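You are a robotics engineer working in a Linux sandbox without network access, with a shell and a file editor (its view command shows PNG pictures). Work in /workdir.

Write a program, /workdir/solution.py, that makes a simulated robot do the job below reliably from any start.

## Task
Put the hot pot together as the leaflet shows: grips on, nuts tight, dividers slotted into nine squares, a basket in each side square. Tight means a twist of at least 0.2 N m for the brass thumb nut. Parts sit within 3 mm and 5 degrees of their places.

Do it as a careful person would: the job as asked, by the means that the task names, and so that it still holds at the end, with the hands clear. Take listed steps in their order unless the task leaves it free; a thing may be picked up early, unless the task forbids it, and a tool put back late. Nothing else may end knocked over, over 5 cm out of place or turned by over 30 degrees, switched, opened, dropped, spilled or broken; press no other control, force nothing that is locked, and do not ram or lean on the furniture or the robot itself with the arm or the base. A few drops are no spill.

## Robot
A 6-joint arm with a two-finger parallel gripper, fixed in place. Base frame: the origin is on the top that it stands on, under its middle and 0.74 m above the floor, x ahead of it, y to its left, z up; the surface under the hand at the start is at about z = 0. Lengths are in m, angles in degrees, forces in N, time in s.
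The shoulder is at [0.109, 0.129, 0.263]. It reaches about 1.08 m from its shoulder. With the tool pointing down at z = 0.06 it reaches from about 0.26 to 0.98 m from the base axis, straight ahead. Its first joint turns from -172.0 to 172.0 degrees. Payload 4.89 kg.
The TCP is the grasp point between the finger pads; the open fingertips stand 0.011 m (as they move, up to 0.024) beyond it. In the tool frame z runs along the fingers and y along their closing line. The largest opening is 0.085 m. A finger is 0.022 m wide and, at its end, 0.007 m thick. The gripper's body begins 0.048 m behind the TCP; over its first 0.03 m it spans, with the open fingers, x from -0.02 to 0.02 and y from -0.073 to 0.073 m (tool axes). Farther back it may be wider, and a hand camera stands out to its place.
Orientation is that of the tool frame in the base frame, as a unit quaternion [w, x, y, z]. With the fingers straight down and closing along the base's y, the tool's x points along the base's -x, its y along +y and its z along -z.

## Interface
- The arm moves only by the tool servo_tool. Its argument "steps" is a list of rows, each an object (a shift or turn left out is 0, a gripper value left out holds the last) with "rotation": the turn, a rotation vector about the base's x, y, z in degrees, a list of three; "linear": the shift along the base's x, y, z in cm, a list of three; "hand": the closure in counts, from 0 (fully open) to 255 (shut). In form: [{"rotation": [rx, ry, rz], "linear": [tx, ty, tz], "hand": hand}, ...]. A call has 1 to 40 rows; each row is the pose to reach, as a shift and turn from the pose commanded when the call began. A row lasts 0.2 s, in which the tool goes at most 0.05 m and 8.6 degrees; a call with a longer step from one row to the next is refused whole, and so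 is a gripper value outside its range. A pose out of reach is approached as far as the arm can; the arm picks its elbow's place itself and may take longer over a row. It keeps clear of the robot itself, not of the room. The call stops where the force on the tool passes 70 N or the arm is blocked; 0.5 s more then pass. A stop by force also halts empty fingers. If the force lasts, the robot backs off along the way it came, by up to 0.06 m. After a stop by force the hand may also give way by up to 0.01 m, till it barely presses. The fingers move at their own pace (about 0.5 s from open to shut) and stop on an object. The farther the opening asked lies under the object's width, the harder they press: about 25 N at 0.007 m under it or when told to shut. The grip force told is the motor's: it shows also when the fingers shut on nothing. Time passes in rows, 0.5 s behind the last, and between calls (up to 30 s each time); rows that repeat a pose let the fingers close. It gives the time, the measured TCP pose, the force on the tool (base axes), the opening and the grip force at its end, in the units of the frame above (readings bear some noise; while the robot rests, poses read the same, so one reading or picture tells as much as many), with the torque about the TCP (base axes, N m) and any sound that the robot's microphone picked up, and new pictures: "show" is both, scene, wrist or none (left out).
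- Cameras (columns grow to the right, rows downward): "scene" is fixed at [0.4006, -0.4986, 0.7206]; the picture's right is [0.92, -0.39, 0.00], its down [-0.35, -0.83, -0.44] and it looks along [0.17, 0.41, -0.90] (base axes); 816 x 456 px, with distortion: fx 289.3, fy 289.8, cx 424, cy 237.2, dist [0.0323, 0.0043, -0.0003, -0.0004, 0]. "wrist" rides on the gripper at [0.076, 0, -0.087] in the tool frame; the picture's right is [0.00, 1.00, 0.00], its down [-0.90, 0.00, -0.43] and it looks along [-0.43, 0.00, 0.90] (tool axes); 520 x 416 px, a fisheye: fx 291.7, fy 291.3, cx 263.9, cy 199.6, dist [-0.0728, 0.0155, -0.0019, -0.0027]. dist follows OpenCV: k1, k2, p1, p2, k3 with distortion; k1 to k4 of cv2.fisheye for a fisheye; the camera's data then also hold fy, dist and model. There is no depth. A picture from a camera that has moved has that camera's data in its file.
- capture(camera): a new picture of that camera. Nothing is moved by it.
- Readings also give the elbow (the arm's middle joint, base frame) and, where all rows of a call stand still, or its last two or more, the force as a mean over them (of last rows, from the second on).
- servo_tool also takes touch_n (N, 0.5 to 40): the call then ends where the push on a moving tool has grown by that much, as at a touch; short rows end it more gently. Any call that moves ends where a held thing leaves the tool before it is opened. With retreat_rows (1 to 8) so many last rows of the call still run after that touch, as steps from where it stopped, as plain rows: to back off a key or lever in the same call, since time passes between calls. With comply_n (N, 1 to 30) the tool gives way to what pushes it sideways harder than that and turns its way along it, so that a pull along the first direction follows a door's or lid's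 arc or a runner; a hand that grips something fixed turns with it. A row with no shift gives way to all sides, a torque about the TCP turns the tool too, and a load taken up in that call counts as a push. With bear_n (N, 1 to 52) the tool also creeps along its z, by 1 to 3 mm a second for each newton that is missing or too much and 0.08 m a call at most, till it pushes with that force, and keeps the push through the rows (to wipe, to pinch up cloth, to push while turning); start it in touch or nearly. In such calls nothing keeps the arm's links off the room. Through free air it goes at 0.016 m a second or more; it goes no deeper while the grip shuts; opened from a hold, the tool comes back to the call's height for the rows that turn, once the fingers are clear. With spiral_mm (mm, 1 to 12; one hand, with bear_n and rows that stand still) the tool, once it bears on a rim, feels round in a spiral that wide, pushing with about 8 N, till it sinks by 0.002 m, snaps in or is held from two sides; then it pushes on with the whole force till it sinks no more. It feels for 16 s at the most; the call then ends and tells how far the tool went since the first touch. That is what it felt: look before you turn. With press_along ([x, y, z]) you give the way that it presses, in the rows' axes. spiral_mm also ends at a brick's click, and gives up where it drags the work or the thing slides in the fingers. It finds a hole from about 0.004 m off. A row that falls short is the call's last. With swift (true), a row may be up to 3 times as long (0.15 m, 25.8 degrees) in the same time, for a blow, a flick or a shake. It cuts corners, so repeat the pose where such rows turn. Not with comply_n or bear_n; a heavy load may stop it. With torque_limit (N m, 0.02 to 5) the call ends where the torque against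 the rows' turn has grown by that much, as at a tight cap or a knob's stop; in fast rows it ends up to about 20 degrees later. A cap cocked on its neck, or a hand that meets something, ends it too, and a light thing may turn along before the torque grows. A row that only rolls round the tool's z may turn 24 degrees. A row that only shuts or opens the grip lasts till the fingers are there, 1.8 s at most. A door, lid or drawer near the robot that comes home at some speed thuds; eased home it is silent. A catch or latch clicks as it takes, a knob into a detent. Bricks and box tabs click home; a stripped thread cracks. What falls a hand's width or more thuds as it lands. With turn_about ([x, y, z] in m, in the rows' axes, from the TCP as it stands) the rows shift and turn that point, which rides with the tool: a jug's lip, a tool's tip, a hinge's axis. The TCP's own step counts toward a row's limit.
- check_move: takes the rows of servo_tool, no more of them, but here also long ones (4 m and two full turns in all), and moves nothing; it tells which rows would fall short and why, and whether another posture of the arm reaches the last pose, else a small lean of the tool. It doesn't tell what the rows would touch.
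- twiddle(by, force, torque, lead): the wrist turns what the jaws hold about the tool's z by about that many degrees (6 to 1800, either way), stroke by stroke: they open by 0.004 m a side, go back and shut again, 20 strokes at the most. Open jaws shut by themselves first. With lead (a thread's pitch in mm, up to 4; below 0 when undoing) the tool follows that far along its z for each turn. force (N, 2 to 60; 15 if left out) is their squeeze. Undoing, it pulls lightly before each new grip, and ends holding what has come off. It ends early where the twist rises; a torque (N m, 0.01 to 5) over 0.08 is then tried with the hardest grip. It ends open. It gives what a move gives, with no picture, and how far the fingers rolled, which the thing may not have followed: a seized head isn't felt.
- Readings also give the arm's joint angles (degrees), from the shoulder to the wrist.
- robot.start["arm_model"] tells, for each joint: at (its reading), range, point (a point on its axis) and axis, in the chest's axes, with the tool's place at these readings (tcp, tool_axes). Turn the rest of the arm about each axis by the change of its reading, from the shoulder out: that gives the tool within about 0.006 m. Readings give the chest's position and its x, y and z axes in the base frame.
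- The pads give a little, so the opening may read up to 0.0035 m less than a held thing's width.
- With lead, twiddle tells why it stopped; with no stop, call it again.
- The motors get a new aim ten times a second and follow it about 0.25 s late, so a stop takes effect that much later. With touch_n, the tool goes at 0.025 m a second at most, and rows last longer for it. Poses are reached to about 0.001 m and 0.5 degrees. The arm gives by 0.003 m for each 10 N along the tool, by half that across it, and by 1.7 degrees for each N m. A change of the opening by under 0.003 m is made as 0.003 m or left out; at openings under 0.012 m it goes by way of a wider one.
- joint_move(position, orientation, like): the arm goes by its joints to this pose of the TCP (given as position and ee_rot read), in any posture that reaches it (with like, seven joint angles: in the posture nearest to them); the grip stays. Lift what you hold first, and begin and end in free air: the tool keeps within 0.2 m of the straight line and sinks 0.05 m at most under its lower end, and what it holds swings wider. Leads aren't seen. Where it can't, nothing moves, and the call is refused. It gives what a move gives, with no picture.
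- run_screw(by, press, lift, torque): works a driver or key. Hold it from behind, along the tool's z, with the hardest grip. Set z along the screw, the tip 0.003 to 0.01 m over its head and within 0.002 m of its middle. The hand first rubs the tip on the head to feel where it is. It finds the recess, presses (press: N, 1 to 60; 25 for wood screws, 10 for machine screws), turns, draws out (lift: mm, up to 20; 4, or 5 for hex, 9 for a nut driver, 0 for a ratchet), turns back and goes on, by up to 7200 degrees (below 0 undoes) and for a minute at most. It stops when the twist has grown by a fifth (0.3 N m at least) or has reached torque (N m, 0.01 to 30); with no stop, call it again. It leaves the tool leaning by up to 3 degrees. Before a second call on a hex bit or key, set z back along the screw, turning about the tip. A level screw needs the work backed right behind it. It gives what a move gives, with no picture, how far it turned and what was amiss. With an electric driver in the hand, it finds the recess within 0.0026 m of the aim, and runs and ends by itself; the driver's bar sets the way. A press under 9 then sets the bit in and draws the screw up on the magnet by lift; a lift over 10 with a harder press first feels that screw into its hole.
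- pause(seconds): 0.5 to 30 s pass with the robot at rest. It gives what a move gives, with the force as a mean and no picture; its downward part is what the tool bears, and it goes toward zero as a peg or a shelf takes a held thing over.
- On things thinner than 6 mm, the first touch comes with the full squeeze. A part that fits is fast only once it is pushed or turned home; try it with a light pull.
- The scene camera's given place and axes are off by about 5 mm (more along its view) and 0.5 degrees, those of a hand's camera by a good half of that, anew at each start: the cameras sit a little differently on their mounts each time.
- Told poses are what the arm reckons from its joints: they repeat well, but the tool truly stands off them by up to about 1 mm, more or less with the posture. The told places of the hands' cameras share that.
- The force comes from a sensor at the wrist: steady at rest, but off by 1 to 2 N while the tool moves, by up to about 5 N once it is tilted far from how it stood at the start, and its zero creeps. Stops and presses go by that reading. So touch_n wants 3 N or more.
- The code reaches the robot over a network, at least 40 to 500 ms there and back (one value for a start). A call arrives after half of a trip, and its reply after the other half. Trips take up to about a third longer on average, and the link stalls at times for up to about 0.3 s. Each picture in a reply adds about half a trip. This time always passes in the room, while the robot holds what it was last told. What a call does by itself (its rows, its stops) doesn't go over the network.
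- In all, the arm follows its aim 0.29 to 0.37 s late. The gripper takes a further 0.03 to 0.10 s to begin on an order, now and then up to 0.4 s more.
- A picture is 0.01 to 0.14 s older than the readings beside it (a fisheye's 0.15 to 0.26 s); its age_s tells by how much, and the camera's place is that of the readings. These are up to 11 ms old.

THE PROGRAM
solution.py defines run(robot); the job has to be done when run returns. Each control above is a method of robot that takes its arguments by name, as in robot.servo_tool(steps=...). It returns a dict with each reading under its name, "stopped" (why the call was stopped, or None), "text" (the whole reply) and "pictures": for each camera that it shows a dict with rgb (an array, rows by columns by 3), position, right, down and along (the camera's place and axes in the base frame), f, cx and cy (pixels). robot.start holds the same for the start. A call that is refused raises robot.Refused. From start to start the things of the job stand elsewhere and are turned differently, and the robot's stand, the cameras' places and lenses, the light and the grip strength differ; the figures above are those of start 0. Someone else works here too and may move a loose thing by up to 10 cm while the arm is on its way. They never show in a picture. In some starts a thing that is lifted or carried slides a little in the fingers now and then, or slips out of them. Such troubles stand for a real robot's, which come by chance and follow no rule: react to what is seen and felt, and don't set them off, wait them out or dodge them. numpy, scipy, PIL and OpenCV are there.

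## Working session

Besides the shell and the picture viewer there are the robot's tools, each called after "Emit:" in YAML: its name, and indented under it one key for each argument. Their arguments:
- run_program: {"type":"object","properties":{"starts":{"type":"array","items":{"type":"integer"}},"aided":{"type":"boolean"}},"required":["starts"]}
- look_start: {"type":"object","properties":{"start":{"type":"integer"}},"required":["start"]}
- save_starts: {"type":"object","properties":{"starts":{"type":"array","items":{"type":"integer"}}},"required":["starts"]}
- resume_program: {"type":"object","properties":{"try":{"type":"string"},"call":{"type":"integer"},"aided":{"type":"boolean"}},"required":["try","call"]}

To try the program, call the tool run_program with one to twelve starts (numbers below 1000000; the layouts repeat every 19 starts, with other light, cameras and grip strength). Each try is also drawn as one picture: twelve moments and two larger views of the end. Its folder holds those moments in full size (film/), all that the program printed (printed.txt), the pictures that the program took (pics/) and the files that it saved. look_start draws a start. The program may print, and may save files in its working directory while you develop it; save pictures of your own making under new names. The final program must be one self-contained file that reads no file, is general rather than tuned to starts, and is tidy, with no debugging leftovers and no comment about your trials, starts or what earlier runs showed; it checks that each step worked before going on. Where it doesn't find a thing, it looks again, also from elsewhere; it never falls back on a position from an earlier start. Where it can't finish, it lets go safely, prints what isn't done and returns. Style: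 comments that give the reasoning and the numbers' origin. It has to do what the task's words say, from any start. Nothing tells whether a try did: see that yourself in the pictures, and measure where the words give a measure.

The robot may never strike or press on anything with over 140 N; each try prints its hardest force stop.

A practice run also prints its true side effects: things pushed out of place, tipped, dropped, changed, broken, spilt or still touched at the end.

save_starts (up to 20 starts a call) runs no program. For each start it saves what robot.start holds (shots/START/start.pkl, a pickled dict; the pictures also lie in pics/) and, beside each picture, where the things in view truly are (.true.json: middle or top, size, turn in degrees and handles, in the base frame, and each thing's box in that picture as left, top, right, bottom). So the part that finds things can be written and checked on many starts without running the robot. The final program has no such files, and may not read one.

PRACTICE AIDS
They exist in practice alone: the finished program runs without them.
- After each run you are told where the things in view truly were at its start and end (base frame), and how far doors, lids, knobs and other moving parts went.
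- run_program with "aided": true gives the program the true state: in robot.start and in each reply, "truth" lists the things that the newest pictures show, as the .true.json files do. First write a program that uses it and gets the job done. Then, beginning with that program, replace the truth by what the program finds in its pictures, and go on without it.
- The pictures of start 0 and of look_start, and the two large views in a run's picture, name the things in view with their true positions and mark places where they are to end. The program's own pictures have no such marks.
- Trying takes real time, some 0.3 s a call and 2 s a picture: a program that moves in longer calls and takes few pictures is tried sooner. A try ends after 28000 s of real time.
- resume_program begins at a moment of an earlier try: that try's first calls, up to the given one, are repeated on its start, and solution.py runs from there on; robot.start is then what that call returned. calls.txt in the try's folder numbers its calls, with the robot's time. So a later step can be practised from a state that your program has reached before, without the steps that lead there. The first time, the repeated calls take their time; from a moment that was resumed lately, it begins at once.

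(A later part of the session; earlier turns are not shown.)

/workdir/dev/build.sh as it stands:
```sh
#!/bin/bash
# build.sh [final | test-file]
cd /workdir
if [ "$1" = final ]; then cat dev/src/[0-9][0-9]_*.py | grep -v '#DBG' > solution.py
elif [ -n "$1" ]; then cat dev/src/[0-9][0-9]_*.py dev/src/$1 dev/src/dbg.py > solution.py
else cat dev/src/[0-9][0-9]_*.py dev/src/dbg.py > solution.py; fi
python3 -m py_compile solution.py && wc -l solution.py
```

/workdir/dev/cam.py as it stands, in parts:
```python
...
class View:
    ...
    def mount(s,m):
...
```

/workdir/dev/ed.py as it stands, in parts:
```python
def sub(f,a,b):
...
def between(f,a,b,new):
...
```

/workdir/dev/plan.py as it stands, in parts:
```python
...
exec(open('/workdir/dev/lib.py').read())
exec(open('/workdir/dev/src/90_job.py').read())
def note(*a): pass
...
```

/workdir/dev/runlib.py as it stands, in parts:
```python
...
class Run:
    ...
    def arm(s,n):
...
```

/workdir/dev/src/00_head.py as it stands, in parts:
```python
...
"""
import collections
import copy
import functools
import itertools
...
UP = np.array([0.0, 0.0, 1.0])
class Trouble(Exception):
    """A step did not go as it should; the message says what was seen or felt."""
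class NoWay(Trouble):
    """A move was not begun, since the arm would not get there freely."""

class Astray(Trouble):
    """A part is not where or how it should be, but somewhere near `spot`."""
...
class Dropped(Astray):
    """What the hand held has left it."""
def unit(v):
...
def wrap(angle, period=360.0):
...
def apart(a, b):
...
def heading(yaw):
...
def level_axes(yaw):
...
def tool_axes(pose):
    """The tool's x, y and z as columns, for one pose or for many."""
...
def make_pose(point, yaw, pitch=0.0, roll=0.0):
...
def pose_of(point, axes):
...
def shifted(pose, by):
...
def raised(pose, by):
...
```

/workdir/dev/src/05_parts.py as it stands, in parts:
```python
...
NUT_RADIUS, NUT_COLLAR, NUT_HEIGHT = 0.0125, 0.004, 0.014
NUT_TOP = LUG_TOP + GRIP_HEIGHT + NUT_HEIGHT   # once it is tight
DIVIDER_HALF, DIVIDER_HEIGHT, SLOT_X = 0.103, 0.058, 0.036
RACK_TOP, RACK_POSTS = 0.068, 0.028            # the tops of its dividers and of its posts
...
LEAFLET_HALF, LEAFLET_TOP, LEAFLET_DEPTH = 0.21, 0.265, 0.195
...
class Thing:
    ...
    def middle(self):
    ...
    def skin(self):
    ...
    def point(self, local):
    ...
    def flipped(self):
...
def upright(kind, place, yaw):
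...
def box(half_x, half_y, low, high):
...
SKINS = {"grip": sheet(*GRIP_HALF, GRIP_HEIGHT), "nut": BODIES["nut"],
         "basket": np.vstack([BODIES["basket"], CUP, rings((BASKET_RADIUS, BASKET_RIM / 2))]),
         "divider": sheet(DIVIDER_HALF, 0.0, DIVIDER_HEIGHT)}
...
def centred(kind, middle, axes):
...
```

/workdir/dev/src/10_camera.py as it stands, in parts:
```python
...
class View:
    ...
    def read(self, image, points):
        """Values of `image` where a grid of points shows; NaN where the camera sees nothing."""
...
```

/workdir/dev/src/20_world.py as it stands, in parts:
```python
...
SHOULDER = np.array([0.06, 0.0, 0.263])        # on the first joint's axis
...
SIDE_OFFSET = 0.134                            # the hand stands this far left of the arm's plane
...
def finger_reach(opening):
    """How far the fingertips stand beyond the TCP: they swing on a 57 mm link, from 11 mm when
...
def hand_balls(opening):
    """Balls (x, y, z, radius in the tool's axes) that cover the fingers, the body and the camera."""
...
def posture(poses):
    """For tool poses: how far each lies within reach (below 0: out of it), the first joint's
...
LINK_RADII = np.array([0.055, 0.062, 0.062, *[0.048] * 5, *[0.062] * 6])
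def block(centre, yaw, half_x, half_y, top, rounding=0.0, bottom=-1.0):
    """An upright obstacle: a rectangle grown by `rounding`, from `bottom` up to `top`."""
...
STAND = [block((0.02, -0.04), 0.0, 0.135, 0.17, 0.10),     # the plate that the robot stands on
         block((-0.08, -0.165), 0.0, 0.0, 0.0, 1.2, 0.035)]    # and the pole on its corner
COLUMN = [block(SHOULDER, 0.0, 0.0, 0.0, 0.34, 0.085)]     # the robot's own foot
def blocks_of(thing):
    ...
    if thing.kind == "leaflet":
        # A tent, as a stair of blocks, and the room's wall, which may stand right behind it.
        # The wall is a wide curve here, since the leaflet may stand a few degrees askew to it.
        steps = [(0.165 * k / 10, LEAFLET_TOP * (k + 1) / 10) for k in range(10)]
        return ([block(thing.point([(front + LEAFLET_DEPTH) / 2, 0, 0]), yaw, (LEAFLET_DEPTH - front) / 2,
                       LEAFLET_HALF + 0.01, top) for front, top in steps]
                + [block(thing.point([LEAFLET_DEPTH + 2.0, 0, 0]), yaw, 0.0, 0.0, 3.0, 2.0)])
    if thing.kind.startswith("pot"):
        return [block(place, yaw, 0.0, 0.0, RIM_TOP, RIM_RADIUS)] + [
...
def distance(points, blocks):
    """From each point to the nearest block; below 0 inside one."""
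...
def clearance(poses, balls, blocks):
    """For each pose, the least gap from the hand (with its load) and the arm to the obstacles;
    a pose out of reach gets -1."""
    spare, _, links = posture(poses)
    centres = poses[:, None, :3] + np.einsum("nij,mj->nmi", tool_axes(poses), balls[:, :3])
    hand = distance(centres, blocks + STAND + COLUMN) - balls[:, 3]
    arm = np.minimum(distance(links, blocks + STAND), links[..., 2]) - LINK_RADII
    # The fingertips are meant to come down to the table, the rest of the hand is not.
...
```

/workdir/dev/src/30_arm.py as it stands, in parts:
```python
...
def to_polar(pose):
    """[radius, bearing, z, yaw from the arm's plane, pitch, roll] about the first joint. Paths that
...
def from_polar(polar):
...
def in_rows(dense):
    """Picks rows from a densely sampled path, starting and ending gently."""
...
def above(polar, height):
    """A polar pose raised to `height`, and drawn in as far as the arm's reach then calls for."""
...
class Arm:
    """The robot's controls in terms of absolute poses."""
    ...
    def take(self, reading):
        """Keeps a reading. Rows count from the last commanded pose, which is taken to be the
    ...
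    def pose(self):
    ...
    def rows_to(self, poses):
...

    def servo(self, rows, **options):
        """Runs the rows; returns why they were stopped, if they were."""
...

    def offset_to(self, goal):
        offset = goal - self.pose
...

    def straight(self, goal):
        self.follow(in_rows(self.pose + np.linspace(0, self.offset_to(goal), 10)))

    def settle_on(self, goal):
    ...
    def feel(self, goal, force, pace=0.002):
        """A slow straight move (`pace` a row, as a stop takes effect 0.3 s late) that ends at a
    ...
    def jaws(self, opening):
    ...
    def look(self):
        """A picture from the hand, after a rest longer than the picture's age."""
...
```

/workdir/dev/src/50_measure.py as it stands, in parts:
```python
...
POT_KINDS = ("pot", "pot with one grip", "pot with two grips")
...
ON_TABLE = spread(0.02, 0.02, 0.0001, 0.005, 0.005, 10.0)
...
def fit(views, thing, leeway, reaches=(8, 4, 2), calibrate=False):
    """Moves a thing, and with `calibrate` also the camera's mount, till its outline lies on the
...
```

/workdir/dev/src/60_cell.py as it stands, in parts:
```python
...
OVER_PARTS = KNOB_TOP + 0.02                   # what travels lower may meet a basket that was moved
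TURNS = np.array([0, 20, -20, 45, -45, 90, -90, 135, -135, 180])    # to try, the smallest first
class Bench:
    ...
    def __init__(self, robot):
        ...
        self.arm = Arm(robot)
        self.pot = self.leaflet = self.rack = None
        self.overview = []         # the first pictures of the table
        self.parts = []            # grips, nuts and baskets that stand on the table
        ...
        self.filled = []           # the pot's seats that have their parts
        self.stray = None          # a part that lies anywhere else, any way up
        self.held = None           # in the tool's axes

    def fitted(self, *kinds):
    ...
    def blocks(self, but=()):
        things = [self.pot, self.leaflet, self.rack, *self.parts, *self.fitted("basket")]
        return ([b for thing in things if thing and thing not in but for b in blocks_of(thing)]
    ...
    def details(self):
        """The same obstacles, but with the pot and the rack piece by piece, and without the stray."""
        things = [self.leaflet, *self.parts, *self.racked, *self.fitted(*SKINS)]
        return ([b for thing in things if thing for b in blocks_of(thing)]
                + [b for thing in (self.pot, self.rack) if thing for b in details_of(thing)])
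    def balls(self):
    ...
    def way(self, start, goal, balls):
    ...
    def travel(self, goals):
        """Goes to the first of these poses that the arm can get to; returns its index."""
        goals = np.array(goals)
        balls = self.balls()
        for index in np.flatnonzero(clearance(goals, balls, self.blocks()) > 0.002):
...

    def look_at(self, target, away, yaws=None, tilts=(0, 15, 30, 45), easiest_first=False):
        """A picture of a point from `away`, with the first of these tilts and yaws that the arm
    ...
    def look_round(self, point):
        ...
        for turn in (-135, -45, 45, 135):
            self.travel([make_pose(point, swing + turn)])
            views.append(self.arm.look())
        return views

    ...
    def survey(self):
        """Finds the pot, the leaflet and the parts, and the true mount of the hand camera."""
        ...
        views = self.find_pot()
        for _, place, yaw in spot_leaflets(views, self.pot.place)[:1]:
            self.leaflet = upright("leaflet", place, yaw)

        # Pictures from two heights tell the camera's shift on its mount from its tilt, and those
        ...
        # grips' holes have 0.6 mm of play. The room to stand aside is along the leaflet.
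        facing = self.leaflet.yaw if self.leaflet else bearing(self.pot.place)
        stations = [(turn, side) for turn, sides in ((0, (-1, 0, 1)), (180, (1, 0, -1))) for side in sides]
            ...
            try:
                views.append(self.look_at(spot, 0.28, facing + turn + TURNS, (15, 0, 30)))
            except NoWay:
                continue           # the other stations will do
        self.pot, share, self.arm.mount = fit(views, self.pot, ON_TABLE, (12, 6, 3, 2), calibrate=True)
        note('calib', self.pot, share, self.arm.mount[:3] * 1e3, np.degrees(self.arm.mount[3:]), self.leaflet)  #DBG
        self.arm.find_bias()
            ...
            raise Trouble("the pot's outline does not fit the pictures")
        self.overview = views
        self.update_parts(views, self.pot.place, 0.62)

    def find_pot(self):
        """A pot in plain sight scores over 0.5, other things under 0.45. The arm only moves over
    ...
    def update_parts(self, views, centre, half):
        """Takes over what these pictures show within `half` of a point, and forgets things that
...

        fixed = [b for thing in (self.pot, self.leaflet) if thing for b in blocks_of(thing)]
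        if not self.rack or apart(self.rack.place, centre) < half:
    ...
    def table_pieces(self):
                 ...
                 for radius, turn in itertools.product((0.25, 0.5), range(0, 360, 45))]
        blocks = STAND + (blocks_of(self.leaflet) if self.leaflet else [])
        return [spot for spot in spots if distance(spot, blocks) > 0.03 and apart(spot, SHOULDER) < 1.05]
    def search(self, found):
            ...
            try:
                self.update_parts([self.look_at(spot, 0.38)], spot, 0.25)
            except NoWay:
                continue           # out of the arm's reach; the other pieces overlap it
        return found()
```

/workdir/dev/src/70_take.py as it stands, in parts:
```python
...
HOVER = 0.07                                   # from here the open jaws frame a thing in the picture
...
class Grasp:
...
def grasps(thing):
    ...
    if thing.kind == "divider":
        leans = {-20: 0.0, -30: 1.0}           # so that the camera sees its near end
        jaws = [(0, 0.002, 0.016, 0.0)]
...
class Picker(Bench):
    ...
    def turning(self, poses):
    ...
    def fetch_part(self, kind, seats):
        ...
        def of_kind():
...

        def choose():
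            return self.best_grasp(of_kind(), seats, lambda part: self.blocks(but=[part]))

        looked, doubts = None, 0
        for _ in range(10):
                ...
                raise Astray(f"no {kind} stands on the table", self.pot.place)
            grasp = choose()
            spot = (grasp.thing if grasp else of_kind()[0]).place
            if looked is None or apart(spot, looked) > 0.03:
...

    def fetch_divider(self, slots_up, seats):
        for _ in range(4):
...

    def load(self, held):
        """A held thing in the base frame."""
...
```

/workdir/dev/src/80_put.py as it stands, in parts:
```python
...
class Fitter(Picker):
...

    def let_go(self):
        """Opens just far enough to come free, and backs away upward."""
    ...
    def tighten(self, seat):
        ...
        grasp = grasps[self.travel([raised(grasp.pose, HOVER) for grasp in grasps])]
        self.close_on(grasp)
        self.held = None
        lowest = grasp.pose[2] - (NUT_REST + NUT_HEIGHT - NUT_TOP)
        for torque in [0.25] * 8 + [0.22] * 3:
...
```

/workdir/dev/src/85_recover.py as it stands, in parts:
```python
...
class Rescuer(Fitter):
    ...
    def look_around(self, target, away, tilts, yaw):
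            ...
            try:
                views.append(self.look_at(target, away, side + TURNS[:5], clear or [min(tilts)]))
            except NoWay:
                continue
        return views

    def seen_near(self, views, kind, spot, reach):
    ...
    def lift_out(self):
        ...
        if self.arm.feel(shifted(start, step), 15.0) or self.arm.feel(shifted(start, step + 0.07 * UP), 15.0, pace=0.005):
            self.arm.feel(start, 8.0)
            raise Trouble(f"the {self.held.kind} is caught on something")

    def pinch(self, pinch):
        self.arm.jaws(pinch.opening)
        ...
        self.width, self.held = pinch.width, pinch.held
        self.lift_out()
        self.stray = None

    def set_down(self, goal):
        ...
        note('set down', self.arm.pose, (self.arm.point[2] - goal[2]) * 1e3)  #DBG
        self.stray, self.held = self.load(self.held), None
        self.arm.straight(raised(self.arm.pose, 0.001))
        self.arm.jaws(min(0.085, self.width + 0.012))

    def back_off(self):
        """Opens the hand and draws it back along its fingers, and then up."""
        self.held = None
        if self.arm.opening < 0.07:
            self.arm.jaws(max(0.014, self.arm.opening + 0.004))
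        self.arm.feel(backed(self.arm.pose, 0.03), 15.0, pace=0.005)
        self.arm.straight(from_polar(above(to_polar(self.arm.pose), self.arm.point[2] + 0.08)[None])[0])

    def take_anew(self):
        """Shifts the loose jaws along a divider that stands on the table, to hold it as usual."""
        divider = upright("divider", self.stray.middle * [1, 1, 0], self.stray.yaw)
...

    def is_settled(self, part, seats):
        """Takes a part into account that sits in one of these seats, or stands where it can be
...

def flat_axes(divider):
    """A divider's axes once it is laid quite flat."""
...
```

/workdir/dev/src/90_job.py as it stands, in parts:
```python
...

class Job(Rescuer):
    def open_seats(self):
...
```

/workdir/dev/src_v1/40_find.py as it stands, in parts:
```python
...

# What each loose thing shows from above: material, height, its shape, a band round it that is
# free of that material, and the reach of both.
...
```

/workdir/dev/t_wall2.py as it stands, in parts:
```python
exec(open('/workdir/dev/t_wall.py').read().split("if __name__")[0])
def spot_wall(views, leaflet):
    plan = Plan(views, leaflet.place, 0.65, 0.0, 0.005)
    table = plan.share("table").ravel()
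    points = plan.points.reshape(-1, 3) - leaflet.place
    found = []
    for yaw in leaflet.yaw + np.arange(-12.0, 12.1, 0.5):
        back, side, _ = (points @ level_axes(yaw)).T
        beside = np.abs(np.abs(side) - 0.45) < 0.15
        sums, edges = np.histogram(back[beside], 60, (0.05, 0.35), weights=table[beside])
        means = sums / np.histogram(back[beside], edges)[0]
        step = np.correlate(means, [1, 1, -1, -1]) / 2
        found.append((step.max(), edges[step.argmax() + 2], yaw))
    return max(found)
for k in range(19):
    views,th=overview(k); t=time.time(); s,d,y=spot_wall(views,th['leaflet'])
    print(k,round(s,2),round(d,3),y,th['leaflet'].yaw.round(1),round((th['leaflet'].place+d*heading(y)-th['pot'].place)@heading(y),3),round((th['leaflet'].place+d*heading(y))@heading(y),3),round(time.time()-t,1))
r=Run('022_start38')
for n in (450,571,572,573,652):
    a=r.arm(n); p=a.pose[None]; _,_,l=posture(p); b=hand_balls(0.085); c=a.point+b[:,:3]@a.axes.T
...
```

```bash
cd /workdir; python3 - <<'E'
exec(open('/workdir/dev/runlib.py').read())
r=Run('021_start41')
for n in (26,27):
    c=r.by[n]; print(n,c[1],len(c[2].get('steps',[])),r.arm(n).pose); print(c[3]['text'][:900])
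a=r.arm(26)
poses=[]
for s in r.by[27][2]['steps']:
    poses.append(pose_of(a.point+np.array(s['linear'])/100,Rotation.from_rotvec(s['rotation'],degrees=True).as_matrix()@a.axes))
poses=np.array(poses); sp,sw,l=posture(poses)
print(np.c_[poses,sp,sw].round(3))
E
grep -l "out of reach" runs/0[12]*/log.txt
```

```text
26 servo_tool 3 [   0.3224   -0.6896    0.2438 -174.2692    0.2231    0.1259]
clock: 63.0
position: [0.3224, -0.6896, 0.2438]
ee_rot: [-0.001, 0.999, 0.05, -0.002]
ft_force: [0.0, 0.4, -0.3]
mean force: [0.07, 0.43, -0.33]
ft_torque: [-0.1, 0.0, -0.01]
opening: 0.0851
grip_force: 0.1
joint angles: [-79.6, 36.4, 0.0, 71.2, 107.6, 90.2, 94.7]
elbow: [0.113, -0.2468, 0.6051]
joints allow a turn about the tool's z of: [80.0, -270.0]
chest position: [0.0001, 0.0001, 0.2629]
chest axes: [[1.0, 0.0, 0.0], [0.0, 1.0, 0.0], [0.0, 0.0, 1.0]]
27 servo_tool 17 [   0.2354   -0.1765    0.2444 -179.53    -14.8181   -0.0611]
clock: 67.0
position: [0.2354, -0.1765, 0.2444]
ee_rot: [0.0, 0.992, 0.004, 0.129]
ft_force: [0.3, 0.1, 0.0]
ft_torque: [-0.05, 0.03, -0.01]
opening: 0.0851
grip_force: 0.0
joint angles: [-97.0, -50.3, 0.0, 148.1, 95.9, 75.3, 82.3]
elbow: [0.1068, 0.324, 0.5339]
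out of reach, approached as far as the arm can: row 16 (row 16: the arm would meet the robot's body; short by 0.013 m and 0.0 degrees)
joints allow a turn about the tool's z of: [90.0, -250.0]
chest position: [0.0001, 0.0001, 0.2629]
chest axes: [[1.0, 0.0, 0.0], [0.0, 1.0, 0.0], [0.0, 0.0, 1.0]]
[[   0.325   -0.675    0.244 -174.416   -0.168    0.123    0.146  -79.255]
 [   0.33    -0.645    0.244 -174.713   -0.955    0.116    0.144  -78.668]
 [   0.334   -0.607    0.244 -175.087   -1.95     0.108    0.142  -78.001]
 [   0.337   -0.569    0.244 -175.466   -2.957    0.1      0.14   -77.426]
 [   0.338   -0.531    0.244 -175.85    -3.975    0.091    0.138  -76.966]
 [   0.336   -0.493    0.244 -176.238   -5.006    0.083    0.137  -76.651]
 [   0.333   -0.455    0.244 -176.63    -6.049    0.074    0.136  -76.516]
 [   0.328   -0.418    0.244 -177.027   -7.103    0.065    0.135  -76.612]
 [   0.32    -0.381    0.244 -177.428   -8.169    0.056    0.135  -77.01 ]
 [   0.311   -0.344    0.244 -177.834   -9.245    0.048    0.136  -77.814]
 [   0.299   -0.308    0.244 -178.243  -10.333    0.039    0.138  -79.173]
 [   0.285   -0.272    0.244 -178.656  -11.43     0.03     0.132  -81.321]
 [   0.269   -0.238    0.244 -179.073  -12.536    0.02     0.104  -84.645]
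 [   0.252   -0.204    0.244 -179.492  -13.652    0.011    0.075  -89.843]
 [   0.236   -0.178    0.244 -179.83   -14.549    0.004    0.035  -96.264]
 [   0.228   -0.166    0.244 -180.     -15.       0.       0.013 -100.704]
 [   0.228   -0.166    0.244 -180.     -15.       0.       0.013 -100.704]]
runs/018_start4/log.txt
runs/019_start16/log.txt
runs/021_start41/log.txt
```

```bash
cd /workdir; grep -h -B1 "out of reach" runs/018_start4/log.txt runs/019_start16/log.txt | cut -c1-200; python3 - <<'E'
exec(open('/workdir/dev/runlib.py').read())
def selfgap(p):
    sp,sw,l=posture(p[None]); b=hand_balls(0.085); c=p[:3]+b[:,:3]@tool_axes(p).T
    up=np.vstack([SHOULDER+SIDE_OFFSET*heading(sw[0]+90),l[0,9:]])
    g=np.linalg.norm(c[:,None]-up,axis=-1)-b[:,3:]-0.062
    w=np.linalg.norm(l[0,:2,None]-up,axis=-1)-LINK_RADII[:2,None]-0.062
    return g.min().round(3),np.unravel_index(g.argmin(),g.shape),w.min().round(3),clearance(p[None],b,[]).round(3),sp.round(3)
gs=[]
for d in sorted(glob.glob('/workdir/runs/0[12]*_start*')):
    if not os.path.exists(d+'/calls.pkl'): continue
    calls=pickle.load(open(d+'/calls.pkl','rb'))
    for c in calls:
        if 'position' not in c[3]: continue
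        class R: start=c[3]
        p=Arm(R).pose
        if 'out of reach' in c[3]['text']:
            print(os.path.basename(d),c[0],p,[l for l in c[3]['text'].split('\n') if 'out of reach' in l][0][50:170],selfgap(p))
        elif apart(p,SHOULDER)<0.33: gs.append((selfgap(p)[0],os.path.basename(d),c[0]))
print(sorted(gs)[:12])
E
```

```text
[163 660.8] rack rack[384.5,-160.8,0.0 yaw 0.00 tilt 0.0,0.0]
[164 664.2] TROUBLE a move ended early: out of reach
--
[189 724.0] divider divider[295.7,945.3,10.0 yaw -182.50 tilt 0.0,0.0] 0.6545 0.5283
[189 724.0] TROUBLE the dividers stand out of reach
--
[193 732.0] divider divider[295.2,945.3,10.0 yaw -182.50 tilt 0.0,0.0] 0.681 0.5245
[193 732.0] TROUBLE the dividers stand out of reach
--
[197 740.1] divider divider[295.7,945.1,10.0 yaw -182.50 tilt 0.0,0.0] 0.5441 0.5919
[197 740.1] TROUBLE the dividers stand out of reach
018_start4 164 [  0.0326  -0.2964   0.2765 134.382  -14.9576   0.3075] w 9 (row 9: the arm would meet the robot's body; short by 0.01 m and 2.0 degrees) (np.float64(0.1), (np.int64(9), np.int64(0)), np.float64(0.129), array([-0.005]), array([0.096]))
020_start41 1 [-0.2093 -0.7474  0.2519 -0.0001 -0.1146  0.1146] w 2 (row 2: the arm would meet the robot's body; short by 0.016 m and 0.0 degrees) (np.float64(0.399), (np.int64(14), np.int64(5)), np.float64(0.268), array([-0.003]), array([0.083]))
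021_start41 27 [   0.2354   -0.1765    0.2444 -179.53    -14.8181   -0.0611] w 16 (row 16: the arm would meet the robot's body; short by 0.013 m and 0.0 degrees) (np.float64(0.028), (np.int64(9), np.int64(0)), np.float64(0.084), array([0.071]), array([0.032]))
[(np.float64(0.024), '018_start4', 162), (np.float64(0.024), '018_start4', 163), (np.float64(0.027), '018_start4', 166), (np.float64(0.027), '018_start4', 167), (np.float64(0.029), '019_start18', 212), (np.float64(0.029), '019_start18', 213), (np.float64(0.031), '012_start56', 21), (np.float64(0.031), '012_start56', 22), (np.float64(0.039), '012_start56', 23), (np.float64(0.04), '012_start56', 24), (np.float64(0.044), '021_start51', 53), (np.float64(0.044), '021_start51', 54)]
```

```bash
cd /workdir; cat > /tmp/e.py <<'E'
exec(open('/workdir/dev/ed.py').read())
sub('00_head.py','import collections\n','import collections\nimport contextlib\n')
sub('00_head.py','''class Astray(Trouble):''','''class Stuck(NoWay):
    """A move ended short of its goal."""


class Astray(Trouble):''')

# ---- room
sub('20_world.py','''        # A tent, as a stair of blocks, and the room's wall, which may stand right behind it.
        # The wall is a wide curve here, since the leaflet may stand a few degrees askew to it.
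        steps = [(0.165 * k / 10, LEAFLET_TOP * (k + 1) / 10) for k in range(10)]
        return ([block(thing.point([(front + LEAFLET_DEPTH) / 2, 0, 0]), yaw, (LEAFLET_DEPTH - front) / 2,
                       LEAFLET_HALF + 0.01, top) for front, top in steps]
                + [block(thing.point([LEAFLET_DEPTH + 2.0, 0, 0]), yaw, 0.0, 0.0, 3.0, 2.0)])
''','''        steps = [(0.165 * k / 10, LEAFLET_TOP * (k + 1) / 10) for k in range(10)]      # a tent, as a stair
        return [block(thing.point([(front + LEAFLET_DEPTH) / 2, 0, 0]), yaw, (LEAFLET_DEPTH - front) / 2,
                      LEAFLET_HALF + 0.01, top) for front, top in steps]
    if thing.kind == "wall":
        return [block(thing.point([1.0, 0, 0]), yaw, 1.01, 3.0, 3.0)]                  # with 1 cm to spare
''')
sub('20_world.py','''    spare, _, links = posture(poses)
    centres = poses[:, None, :3] + np.einsum("nij,mj->nmi", tool_axes(poses), balls[:, :3])
    hand = distance(centres, blocks + STAND + COLUMN) - balls[:, 3]
''','''    spare, swing, links = posture(poses)
    centres = poses[:, None, :3] + np.einsum("nij,mj->nmi", tool_axes(poses), balls[:, :3])
    housing = np.linalg.norm(centres - SHOULDER - SIDE_OFFSET * heading(swing + 90.0)[:, None], axis=-1) - 0.10
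    hand = np.minimum(distance(centres, blocks + STAND + COLUMN), housing) - balls[:, 3]
''')
sub('20_world.py','''    """For each pose, the least gap from the hand (with its load) and the arm to the obstacles;
    a pose out of reach gets -1."""''','''    """For each pose, the least gap from the hand (with its load) and the arm to the obstacles,
    the shoulder's own housing among them; a pose out of reach gets -1."""''')

# ---- arm
between('30_arm.py','    def servo(self','    def offset_to','''    def call(self, control, **arguments):
        """Works one of the robot's controls; returns why it was stopped, if it was."""
        try:
            return self.take(getattr(self.robot, control)(**arguments))["stopped"] or ""
        except self.robot.Refused as refusal:
            raise Trouble(f"{control} was refused: {refusal}") from refusal

    def servo(self, rows, **options):
        before = self.opening
        stop = self.call("servo_tool", steps=rows, **options)
        emptied = "hand" not in rows[0] and before > 0.001 and self.opening < min(before / 2, 0.0007)
        if "left the tool" in stop or emptied:
            raise Dropped("it slipped out of the fingers", self.point)
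        return stop

    def follow(self, poses, **options):
        """Runs through the poses and comes to rest; tells whether a touch that was asked for ended
        that. From anything else that stops it, the arm draws back the way it came."""
        most = 22 if np.ptp(poses[:, 3]) > 90 else 39      # a call stays under half a turn
        for part in np.array_split(poses, math.ceil(len(poses) / most)):
            path, rows = np.vstack([self.pose, part]), self.rows_to(part)
            stop = self.servo(rows + rows[-1:], **options)
            if "force" in stop and "touch_n" in options:
                return True
            if stop:
                here = np.argmin([np.abs(self.offset_to(pose) * [1, 1, 1, 0.005, 0.005, 0.005]).sum() for pose in path])
                self.servo(self.rows_to(self.line_to(path[max(0, here - 2)])))
            if stop or "out of reach" in self.reading["text"]:
                raise Stuck(f"a move ended early: {stop or 'out of reach'}")
        return False

''')
sub('30_arm.py','''    def straight(self, goal):
        self.follow(in_rows(self.pose + np.linspace(0, self.offset_to(goal), 10)))
''','''    def line_to(self, goal):
        return in_rows(self.pose + np.linspace(0, self.offset_to(goal), 10))

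    def straight(self, goal):
        self.follow(self.line_to(goal))
''')

# ---- finding the wall
sub('40_find.py','''# What each loose thing shows from above''','''def spot_wall(views, leaflet):
    """The wall stands along the table's edge behind the leaflet, which may be some degrees askew to
    it. That edge shows to both sides of the leaflet; where it doesn't, the leaflet's back stands in."""
    plan = Plan(views, leaflet.place, 0.65, 0.0, 0.005)
    table, points = plan.share("table").ravel(), plan.points.reshape(-1, 3) - leaflet.place
    found = [(0.2, LEAFLET_DEPTH, leaflet.yaw)]
    for yaw in leaflet.yaw + np.arange(-12.0, 12.1, 0.5):
        back, side, _ = (points @ level_axes(yaw)).T
        beside = np.abs(np.abs(side) - 0.45) < 0.15
        sums, depths = np.histogram(back[beside], 60, (0.05, 0.35), weights=table[beside])
        steps = np.correlate(sums / np.histogram(back[beside], depths)[0], [0.5, 0.5, -0.5, -0.5])
        found.append((steps.max(), depths[steps.argmax() + 2], yaw))
    _, depth, yaw = max(found)
    note('wall', *max(found))  #DBG
    return upright("wall", leaflet.place + depth * heading(yaw), yaw)


# What each loose thing shows from above''')

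# ---- bench
sub('60_cell.py','self.pot = self.leaflet = self.rack = None\n','self.pot = self.rack = None\n        self.room = []             # the leaflet and the wall behind it\n')
sub('60_cell.py','''        self.stray = None          # a part that lies anywhere else, any way up
''','''        self.lost = None           # a spot near which a part has gone astray
        self.stray = None          # that part, any way up, once it has been seen
        self.dragged = np.zeros(3)  # how far the rack was pulled from its place
''')
sub('60_cell.py','things = [self.pot, self.leaflet, self.rack,','things = [self.pot, self.rack, *self.room,')
sub('60_cell.py','''        things = [self.leaflet, *self.parts, *self.racked, *self.fitted(*SKINS)]
        return ([b for thing in things if thing for b in blocks_of(thing)]''','''        things = [*self.room, *self.parts, *self.racked, *self.fitted(*SKINS)]
        return ([b for thing in things for b in blocks_of(thing)]''')
between('60_cell.py','''        goals = np.array(goals)
''','    def look_at','''        goals, balls, stops = np.array(goals), self.balls(), 0
        for index in np.flatnonzero(clearance(goals, balls, self.blocks()) > 0.002):
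            rows = self.way(self.arm.pose, goals[index], balls)
            if rows is None:
                continue
            try:
                self.arm.follow(rows)
                return index
            except Stuck as stuck:
                note('STUCK', stuck)  #DBG
                stops += 1
                if stops > 1 or "out of reach" not in str(stuck):
                    raise
        raise NoWay("the arm has no free way there")

''')
sub('60_cell.py','''            self.travel([make_pose(point, swing + turn)])
            views.append(self.arm.look())
        return views''','''            with contextlib.suppress(NoWay):
                self.travel([make_pose(point, swing + turn)])
                views.append(self.arm.look())
        return views or [self.arm.look()]''')
sub('60_cell.py','''        for _, place, yaw in spot_leaflets(views, self.pot.place)[:1]:
            self.leaflet = upright("leaflet", place, yaw)
''','''        self.see_room(views)
''')
sub('60_cell.py','facing = self.leaflet.yaw if self.leaflet else','facing = self.room[0].yaw if self.room else')
sub('60_cell.py','''            try:
                views.append(self.look_at(spot, 0.28, facing + turn + TURNS, (15, 0, 30)))
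            except NoWay:
                continue           # the other stations will do
''','''            with contextlib.suppress(NoWay):           # the other stations will do
                views.append(self.look_at(spot, 0.28, facing + turn + TURNS, (15, 0, 30)))
''')
sub('60_cell.py',"np.degrees(self.arm.mount[3:]), self.leaflet)","np.degrees(self.arm.mount[3:]), *self.room)")
sub('60_cell.py','''        self.overview = views
''','''        self.overview = views
        self.see_room(views)
''')
sub('60_cell.py','''    def find_pot(self):''','''    def see_room(self, views):
        for _, place, yaw in spot_leaflets(views, self.pot.place)[:1]:
            leaflet = upright("leaflet", place, yaw)
            self.room = [leaflet, spot_wall(views, leaflet)]

    def find_pot(self):''')
sub('60_cell.py','for thing in (self.pot, self.leaflet) if thing for b in','for thing in (self.pot, *self.room) for b in')
sub('60_cell.py','blocks = STAND + (blocks_of(self.leaflet) if self.leaflet else [])','blocks = STAND + [b for thing in self.room for b in blocks_of(thing)]')
sub('60_cell.py','''            try:
                self.update_parts([self.look_at(spot, 0.38)], spot, 0.25)
            except NoWay:
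                continue           # out of the arm's reach; the other pieces overlap it
''','''            with contextlib.suppress(NoWay):           # the other pieces overlap this one
                self.update_parts([self.look_at(spot, 0.38)], spot, 0.25)
''')

# ---- taking
sub('70_take.py','leans = {-20: 0.0, -30: 1.0}           # so','leans = {-20: 0.0, -30: 1.0, -40: 3.0}     # so')
sub('70_take.py','''        def choose():
            return self.best_grasp(of_kind(), seats, lambda part: self.blocks(but=[part]))

''','''        def choose(parts):
            return self.best_grasp(parts, seats, lambda part: self.blocks(but=[part]))

''')
sub('70_take.py','''            grasp = choose()
''','''            grasp = choose([part for part in of_kind() if looked is not None and apart(part.place, looked) < 0.03])
            grasp = grasp or choose(of_kind())
''')
between('70_take.py','    def fetch_divider','    def load(self','''    def divider_grasp(self, dividers, seats):
        def blocks_for(divider):
            return self.blocks(but=[self.rack]) + [b for other in self.racked if other is not divider
                                                   for b in blocks_of(other)]

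        return self.best_grasp(dividers, seats, blocks_for)

    def slide_rack(self, way):
        """Moves the rack by the divider that is held in it: as far along `way` as the arm reaches,
        and as leaves the rack 1 cm off everything else."""
        shifts = np.linspace(0.0, 1.0, 13)[1:, None] * way
        blocks, rack = self.blocks(but=[self.rack]), self.rack.point(box(DIVIDER_HALF, 0.08, 0.01, 0.06))
        free = clearance(self.arm.pose + np.pad(shifts, ((0, 0), (0, 3))), hand_balls(0.016), blocks) > 0.002
        outline = np.linspace(rack[:, None], rack[None], 9).reshape(-1, 3)
        free &= distance(outline + shifts[:, None], blocks + STAND).min(1) > 0.01
        if free[0]:
            start = self.arm.point
            self.arm.feel(shifted(self.arm.pose, shifts[np.cumprod(free).sum() - 1]), 20.0)
            moved = (self.arm.point - start) * [1, 1, 0]
            note('slid rack', moved * 1e3, self.arm.reading['ft_force'])  #DBG
            self.dragged += moved
            for thing in (self.rack, *self.racked):
                thing.place = thing.place + moved
            self.arm.straight(shifted(self.arm.pose, -0.001 * unit(way)))       # off the posts again

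    def pull_rack_in(self, grasp):
        """The hand can only lean along a divider, so far ones that stand crosswise are out of its
        reach. It then pulls the rack nearer by one that it can reach."""
        if self.take_divider(grasp):
            across = grasp.thing.axes[:, 1]
            self.slide_rack(0.04 * across * np.sign(across @ (SHOULDER - grasp.thing.place)))
            self.let_go()

    def fetch_divider(self, slots_up, seats):
        for tries_left in range(5, -1, -1):
            wanted = [divider for divider, up in self.find_dividers() if up == slots_up]
            if not wanted:
                raise Astray(f"the rack holds no divider with its slots {'up' if slots_up else 'down'}", self.rack.place)
            within_reach = [divider for divider in self.racked if self.divider_grasp([divider], seats)]
            grasp = self.divider_grasp(wanted, seats)
            if 0 < len(within_reach) < len(self.racked) and (tries_left > 2 or not grasp):
                self.pull_rack_in(self.divider_grasp([min(within_reach, key=lambda d: apart(d.place, SHOULDER))], seats))
            elif grasp and self.take_divider(grasp):
                if not self.racked and self.dragged.any():
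                    self.slide_rack(-self.dragged)
                self.arm.straight(raised(self.arm.pose, 0.11))
                return
        raise Trouble("no divider could be taken from the rack")

    def let_go(self):
        """Opens just far enough to come free, and backs away upward."""
        self.held = None
        self.arm.jaws(min(0.085, max(self.width + 0.010, 0.014)))
        self.arm.straight(raised(self.arm.pose, HOVER))

''')

# ---- fitting
between('80_put.py','    def let_go(self):',None,'''    def feel_top(self, point):
        """Presses lightly on a point with a fingertip, and tells how far above it something is met
        (-0.007 if nothing is)."""
        self.arm.jaws(0.0)
        taps = [make_pose(point - 0.003 * heading(yaw + 90.0) + finger_reach(0.0) * UP, yaw)
                for yaw in self.arm.pose[3] + TURNS]
        tap = taps[self.travel([raised(tap, 0.035) for tap in taps])]
        proud = self.arm.point[2] - tap[2] if self.press_down(tap[2]) else -0.007
        self.arm.straight(raised(tap, HOVER))
        return proud

    def sits(self, seat, look):
        """Checks a part on its seat, by touch or in the picture that `look()` takes."""
        wanted = seat.on(self.pot)[0]
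        if seat.kind == "divider":
            return abs(self.feel_top(wanted.point([0, 0, DIVIDER_HEIGHT]))) < 0.0025
        if seat.kind == "nut":
            return True            # taking it anew to turn it will tell
        if seat.kind == "basket":
            wanted.kind = "knob"   # the steel cup hardly shows against the pot
        seen, share, _ = fit([look()], wanted, ON_TABLE, (10, 5, 2))
        note('sits', seat.kind, share, (seen.place - wanted.place) * 1e3)  #DBG
        return share > 0.35 and apart(seen.place, wanted.place) < 0.0022

    def turn_nut(self, seat, proud, undo):
        """Turns down a nut that stands `proud` of its place, and tells whether the twist rose. It
        runs 5.5 mm on a 1 mm thread, after up to a turn to catch it. The stop at 0.25 N m is a
        quarter more than is asked and about all that a weak grip holds; fingers that slip on the
        tight nut still work it a little tighter."""
        lower = NUT_REST + NUT_HEIGHT - NUT_TOP - proud
        grasps = [Grasp(nut.moved(np.array([0, 0, -lower, 0, 0, 0])), 0, 0, 2 * NUT_RADIUS, 0.036, 0.0)
                  for nut in seat.on(self.pot)]
        grasps.sort(key=lambda grasp: self.turning([grasp.pose])[0])
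        self.arm.jaws(grasps[0].opening)
        grasp = grasps[self.travel([raised(grasp.pose, HOVER) for grasp in grasps])]
        self.close_on(grasp)
        self.held = None
        if undo:
            self.arm.call("twiddle", by=-400, force=25, torque=0.5, lead=-1.0)
            note('undo', self.arm.pose[2:4] * [1e3, 1], [l for l in self.arm.reading['text'].split('\\n')[12:]])  #DBG
        lowest = grasp.pose[2] - proud
        for torque in [0.25] * 8 + [0.22] * 3:
            lead = 1.0 if self.arm.point[2] > lowest + 0.0015 else 0.01    # no lower than the nut goes
            tight = "torque" in self.arm.call("twiddle", by=720, force=15, torque=torque, lead=lead)
            note('twiddle', self.arm.pose[2:4] * [1e3, 1], [l for l in self.arm.reading['text'].split('\\n')[12:]], [(t['centre'], t['yaw']) for t in self.arm.reading.get('truth', []) if 'nut' in t['name'] and t['centre'][2] > 0.05])  #DBG
            if tight:
                self.arm.call("twiddle", by=90, force=15, torque=0.32, lead=0.01)
                note('twiddle', [l for l in self.arm.reading['text'].split('\\n')[12:]])  #DBG
                break
            if self.arm.point[2] < lowest - 0.001:
                self.arm.straight(raised(self.arm.pose, lowest - self.arm.point[2]))
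        self.arm.straight(raised(self.arm.pose, HOVER))
        return tight

    def tighten(self, seat):
        """A nut is done when the twist has risen and its top is felt where a nut on the grip has
        it. One that binds higher up has caught askew, and is undone by a turn first."""
        top = self.pot.point([*seat.place[:2], NUT_TOP])
        proud, tight = NUT_REST + NUT_HEIGHT - NUT_TOP, False
        for _ in range(3):
            tight = self.turn_nut(seat, max(proud, 0.0), undo=tight and proud > 0)
            proud = self.feel_top(top)
            if tight and abs(proud) < 0.0025:
                return
        raise Astray("the nut does not come tight on its grip", top)
''')

# ---- recovering
sub('85_recover.py','''            try:
                views.append(self.look_at(target, away, side + TURNS[:5], clear or [min(tilts)]))
            except NoWay:
                continue
''','''            with contextlib.suppress(NoWay):
                views.append(self.look_at(target, away, side + TURNS[:5], clear or [min(tilts)]))
''')
sub('85_recover.py','''        self.stray, self.held = self.load(self.held), None
''','''        self.stray, self.held = self.load(self.held), None
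        self.lost = self.stray.middle
''')
sub('85_recover.py','''        self.lift_out()
        self.stray = None
''','''        self.lift_out()
        self.stray = self.lost = None
''')
sub('85_recover.py','''            self.arm.feel(start, 8.0)
            raise Trouble(f"the {self.held.kind} is caught on something")
''','''            self.arm.feel(start, 8.0)
            kind, self.held = self.held.kind, None
            raise Trouble(f"the {kind} is caught on something")
''')
between('85_recover.py','    def back_off(self):','    def take_anew','''    def back_off(self):
        """Loosens the jaws and, from among the things, draws the hand back along its fingers and up."""
        self.held = None
        if self.arm.opening < 0.08:
            self.arm.jaws(max(0.014, self.arm.opening + 0.005))
        if self.arm.point[2] < OVER_PARTS:
            self.arm.feel(backed(self.arm.pose, 0.03), 15.0, pace=0.005)
            self.arm.straight(from_polar(above(to_polar(self.arm.pose), self.arm.point[2] + 0.08)[None])[0])

''')
sub('85_recover.py','''        self.close_on(grasp)
        self.stray = None
''','''        self.close_on(grasp)
        self.stray = self.lost = None
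''')
between('85_recover.py','    def is_settled','def flat_axes','''    def seat_under(self, part, seats):
        """The one of these seats on which a part sits properly, if any."""
        for seat in seats:
            off = min(np.linalg.norm(part.place - place.place) + 0.0005 * part.tilt
                      + (0.0 if part.kind in ROUND_KINDS else 0.001 * abs(wrap(part.yaw - place.yaw)))
                      for place in seat.on(self.pot))
            if off < 0.01 and self.sits(seat, lambda: self.look_at(part.middle, 0.2)):
                return seat
        return None

    def stands_ready(self, part, seats):
        """Whether a part stands so that it can be fetched as usual; if so, it is listed for that."""
        if part.kind == "divider":
            along, across, _ = np.abs((part.middle - self.rack.place) @ self.rack.axes)
            high = abs(part.middle[2] + DIVIDER_HEIGHT / 2 - RACK_TOP)
            return part.tilt < 7 and high < 0.003 and along < 0.03 and across < 0.07
        standing = upright(part.kind, part.place * [1, 1, 0], part.yaw)
        if part.tilt < 10 and abs(part.place[2]) < 0.003 and self.best_grasp(
                [standing], seats[0].on(self.pot), lambda _: self.blocks(but=[self.stray])):
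            self.parts.append(standing)
            return True
        return False

    def recover(self, seats, attempt):
        """Finds the lost part and, unless it is fine where it lies, moves it once. Returns the seat
        that it turns out to sit on, if any. A divider that is stood up stays in the hand."""
        kind = seats[0].kind
        self.arm.jaws(0.085)
        self.look_into_pot(self.arm.pose[3])
        self.locate(kind, self.lost)
        part, self.lost = self.stray, self.stray.middle
        if (kind == "grip" and part.tilt > 90) or (kind == "divider" and not seats[0].slots_up):
            part = part.flipped()
        note('located', part, part.tilt)  #DBG
        seat = self.seat_under(part, seats)
        if seat or self.stands_ready(part, seats):
            self.stray = self.lost = None
            return seat
        if kind == "divider" and part.skin[:, 2].max() < 0.005:
            part = centred(kind, part.middle * [1, 1, 0] + 0.001 * UP, flat_axes(part))
        pinch, goal = self.plan_move(part, attempt)
        self.pinch(pinch)
        self.set_down(goal)
        self.move_on()
        return None

    def move_on(self):
        """After setting a part down: a divider that stands would fall, so the hand stays on it."""
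        if self.stray.kind == "divider" and self.stray.tilt < 5:
            self.take_anew()
        else:
            self.back_off()


''')
between('90_job.py','class Job',None,'''MOST_SETBACKS, MOST_STEPS = 8, 24              # on the way to one seat


class Job(Rescuer):
    def open_seats(self):
        """The empty seats of the leaflet's first step that is not done."""
        empty = [seat for seat in SEATS if seat not in self.filled]
        return [seat for seat in empty if (seat.kind, seat.slots_up) == (empty[0].kind, empty[0].slots_up)]

    def finish(self, seat):
        if seat.kind == "nut":
            self.tighten(seat)
        self.filled.append(seat)
        self.pot.kind = POT_KINDS[len(self.fitted("grip"))]

    def fill(self, seat):
        if not self.held:
            if seat.kind in ("grip", "nut"):
                self.look_into_pot(self.arm.pose[3], self.arm.pose[3] + 180.0)
            if seat.kind == "divider":
                self.fetch_divider(seat.slots_up, seat.on(self.pot))
            else:
                self.fetch_part(seat.kind, seat.on(self.pot))
        self.put(seat)
        self.lost = self.pot.point(seat.place)         # till it is known to sit
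        self.let_go()
        if not self.sits(seat, self.arm.look):
            raise Trouble(f"the {seat.kind} does not sit in its place")
        self.finish(seat)
        self.lost = None

    def inspect(self):
        """Only the baskets stand loose in the finished pot, so they are checked once more."""
        self.arm.jaws(0.085)
        self.look_into_pot(self.arm.pose[3], self.arm.pose[3] + 180.0)
        for seat in [seat for seat in self.filled if seat.kind == "basket"]:
            knob = seat.on(self.pot)[0].middle
            if not self.sits(seat, functools.partial(self.look_at, knob, 0.2)):
                self.filled.remove(seat)
                raise Astray("a basket has left its place", knob)

    def mend(self, trouble):
        """Frees the hand after a setback. A part that would not go in is set down, to be taken anew."""
        if isinstance(trouble, Astray):
            self.lost = trouble.spot
        if self.held and not isinstance(trouble, Dropped):
            self.put_aside()
            self.move_on()
        else:
            self.back_off()

    def work(self):
        trouble, steps, setbacks = None, collections.Counter(), collections.Counter()
        while True:
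            seats, stage = self.open_seats(), len(self.filled)
            steps[stage] += 1
            if steps[stage] > MOST_STEPS or setbacks[stage] > MOST_SETBACKS:
                raise Trouble("too many setbacks")
            note('==', seats[0].kind if seats else 'inspect', bool(trouble), self.lost)  #DBG
            try:
                if trouble:
                    self.mend(trouble)
                elif not seats:
                    return self.inspect()
                elif self.lost is None:
                    self.fill(seats[0])
                elif seat := self.recover(seats, setbacks[stage] // 2):
                    self.finish(seat)
                trouble = None
            except Trouble as setback:
                print(f"Setback: {setback}")
                note('TROUBLE', setback)  #DBG
                trouble = setback
                setbacks[stage] += 1
                if isinstance(setback, Dropped):
                    self.held = None

    def leave(self):
        """Sets down what is still held, on a free spot or else right below, and takes the hand clear."""
        with contextlib.suppress(Trouble):
            if self.held:
                self.put_aside()
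        with contextlib.suppress(Trouble):
            while self.held and not self.arm.feel(raised(self.arm.pose, -0.1), 4.0, pace=0.004):
                pass
        with contextlib.suppress(Trouble):
            self.back_off()


def run(robot):
    job = Job(robot)
    try:
        job.survey()
        job.work()
    except Trouble as trouble:
        job.leave()
        missing = [seat.kind for seat in SEATS if seat not in job.filled]
        print(f"Stopped: {trouble}. Not done: {', '.join(missing) or 'the last check'}.")
''')
E
python3 /tmp/e.py && dev/build.sh; grep -n "leaflet\b" dev/src/[0-9]*.py | grep self.leaflet; grep -n "top_is_at\|is_settled\|seated" dev/src/[0-9]*.py
```

```text
2384 solution.py
```

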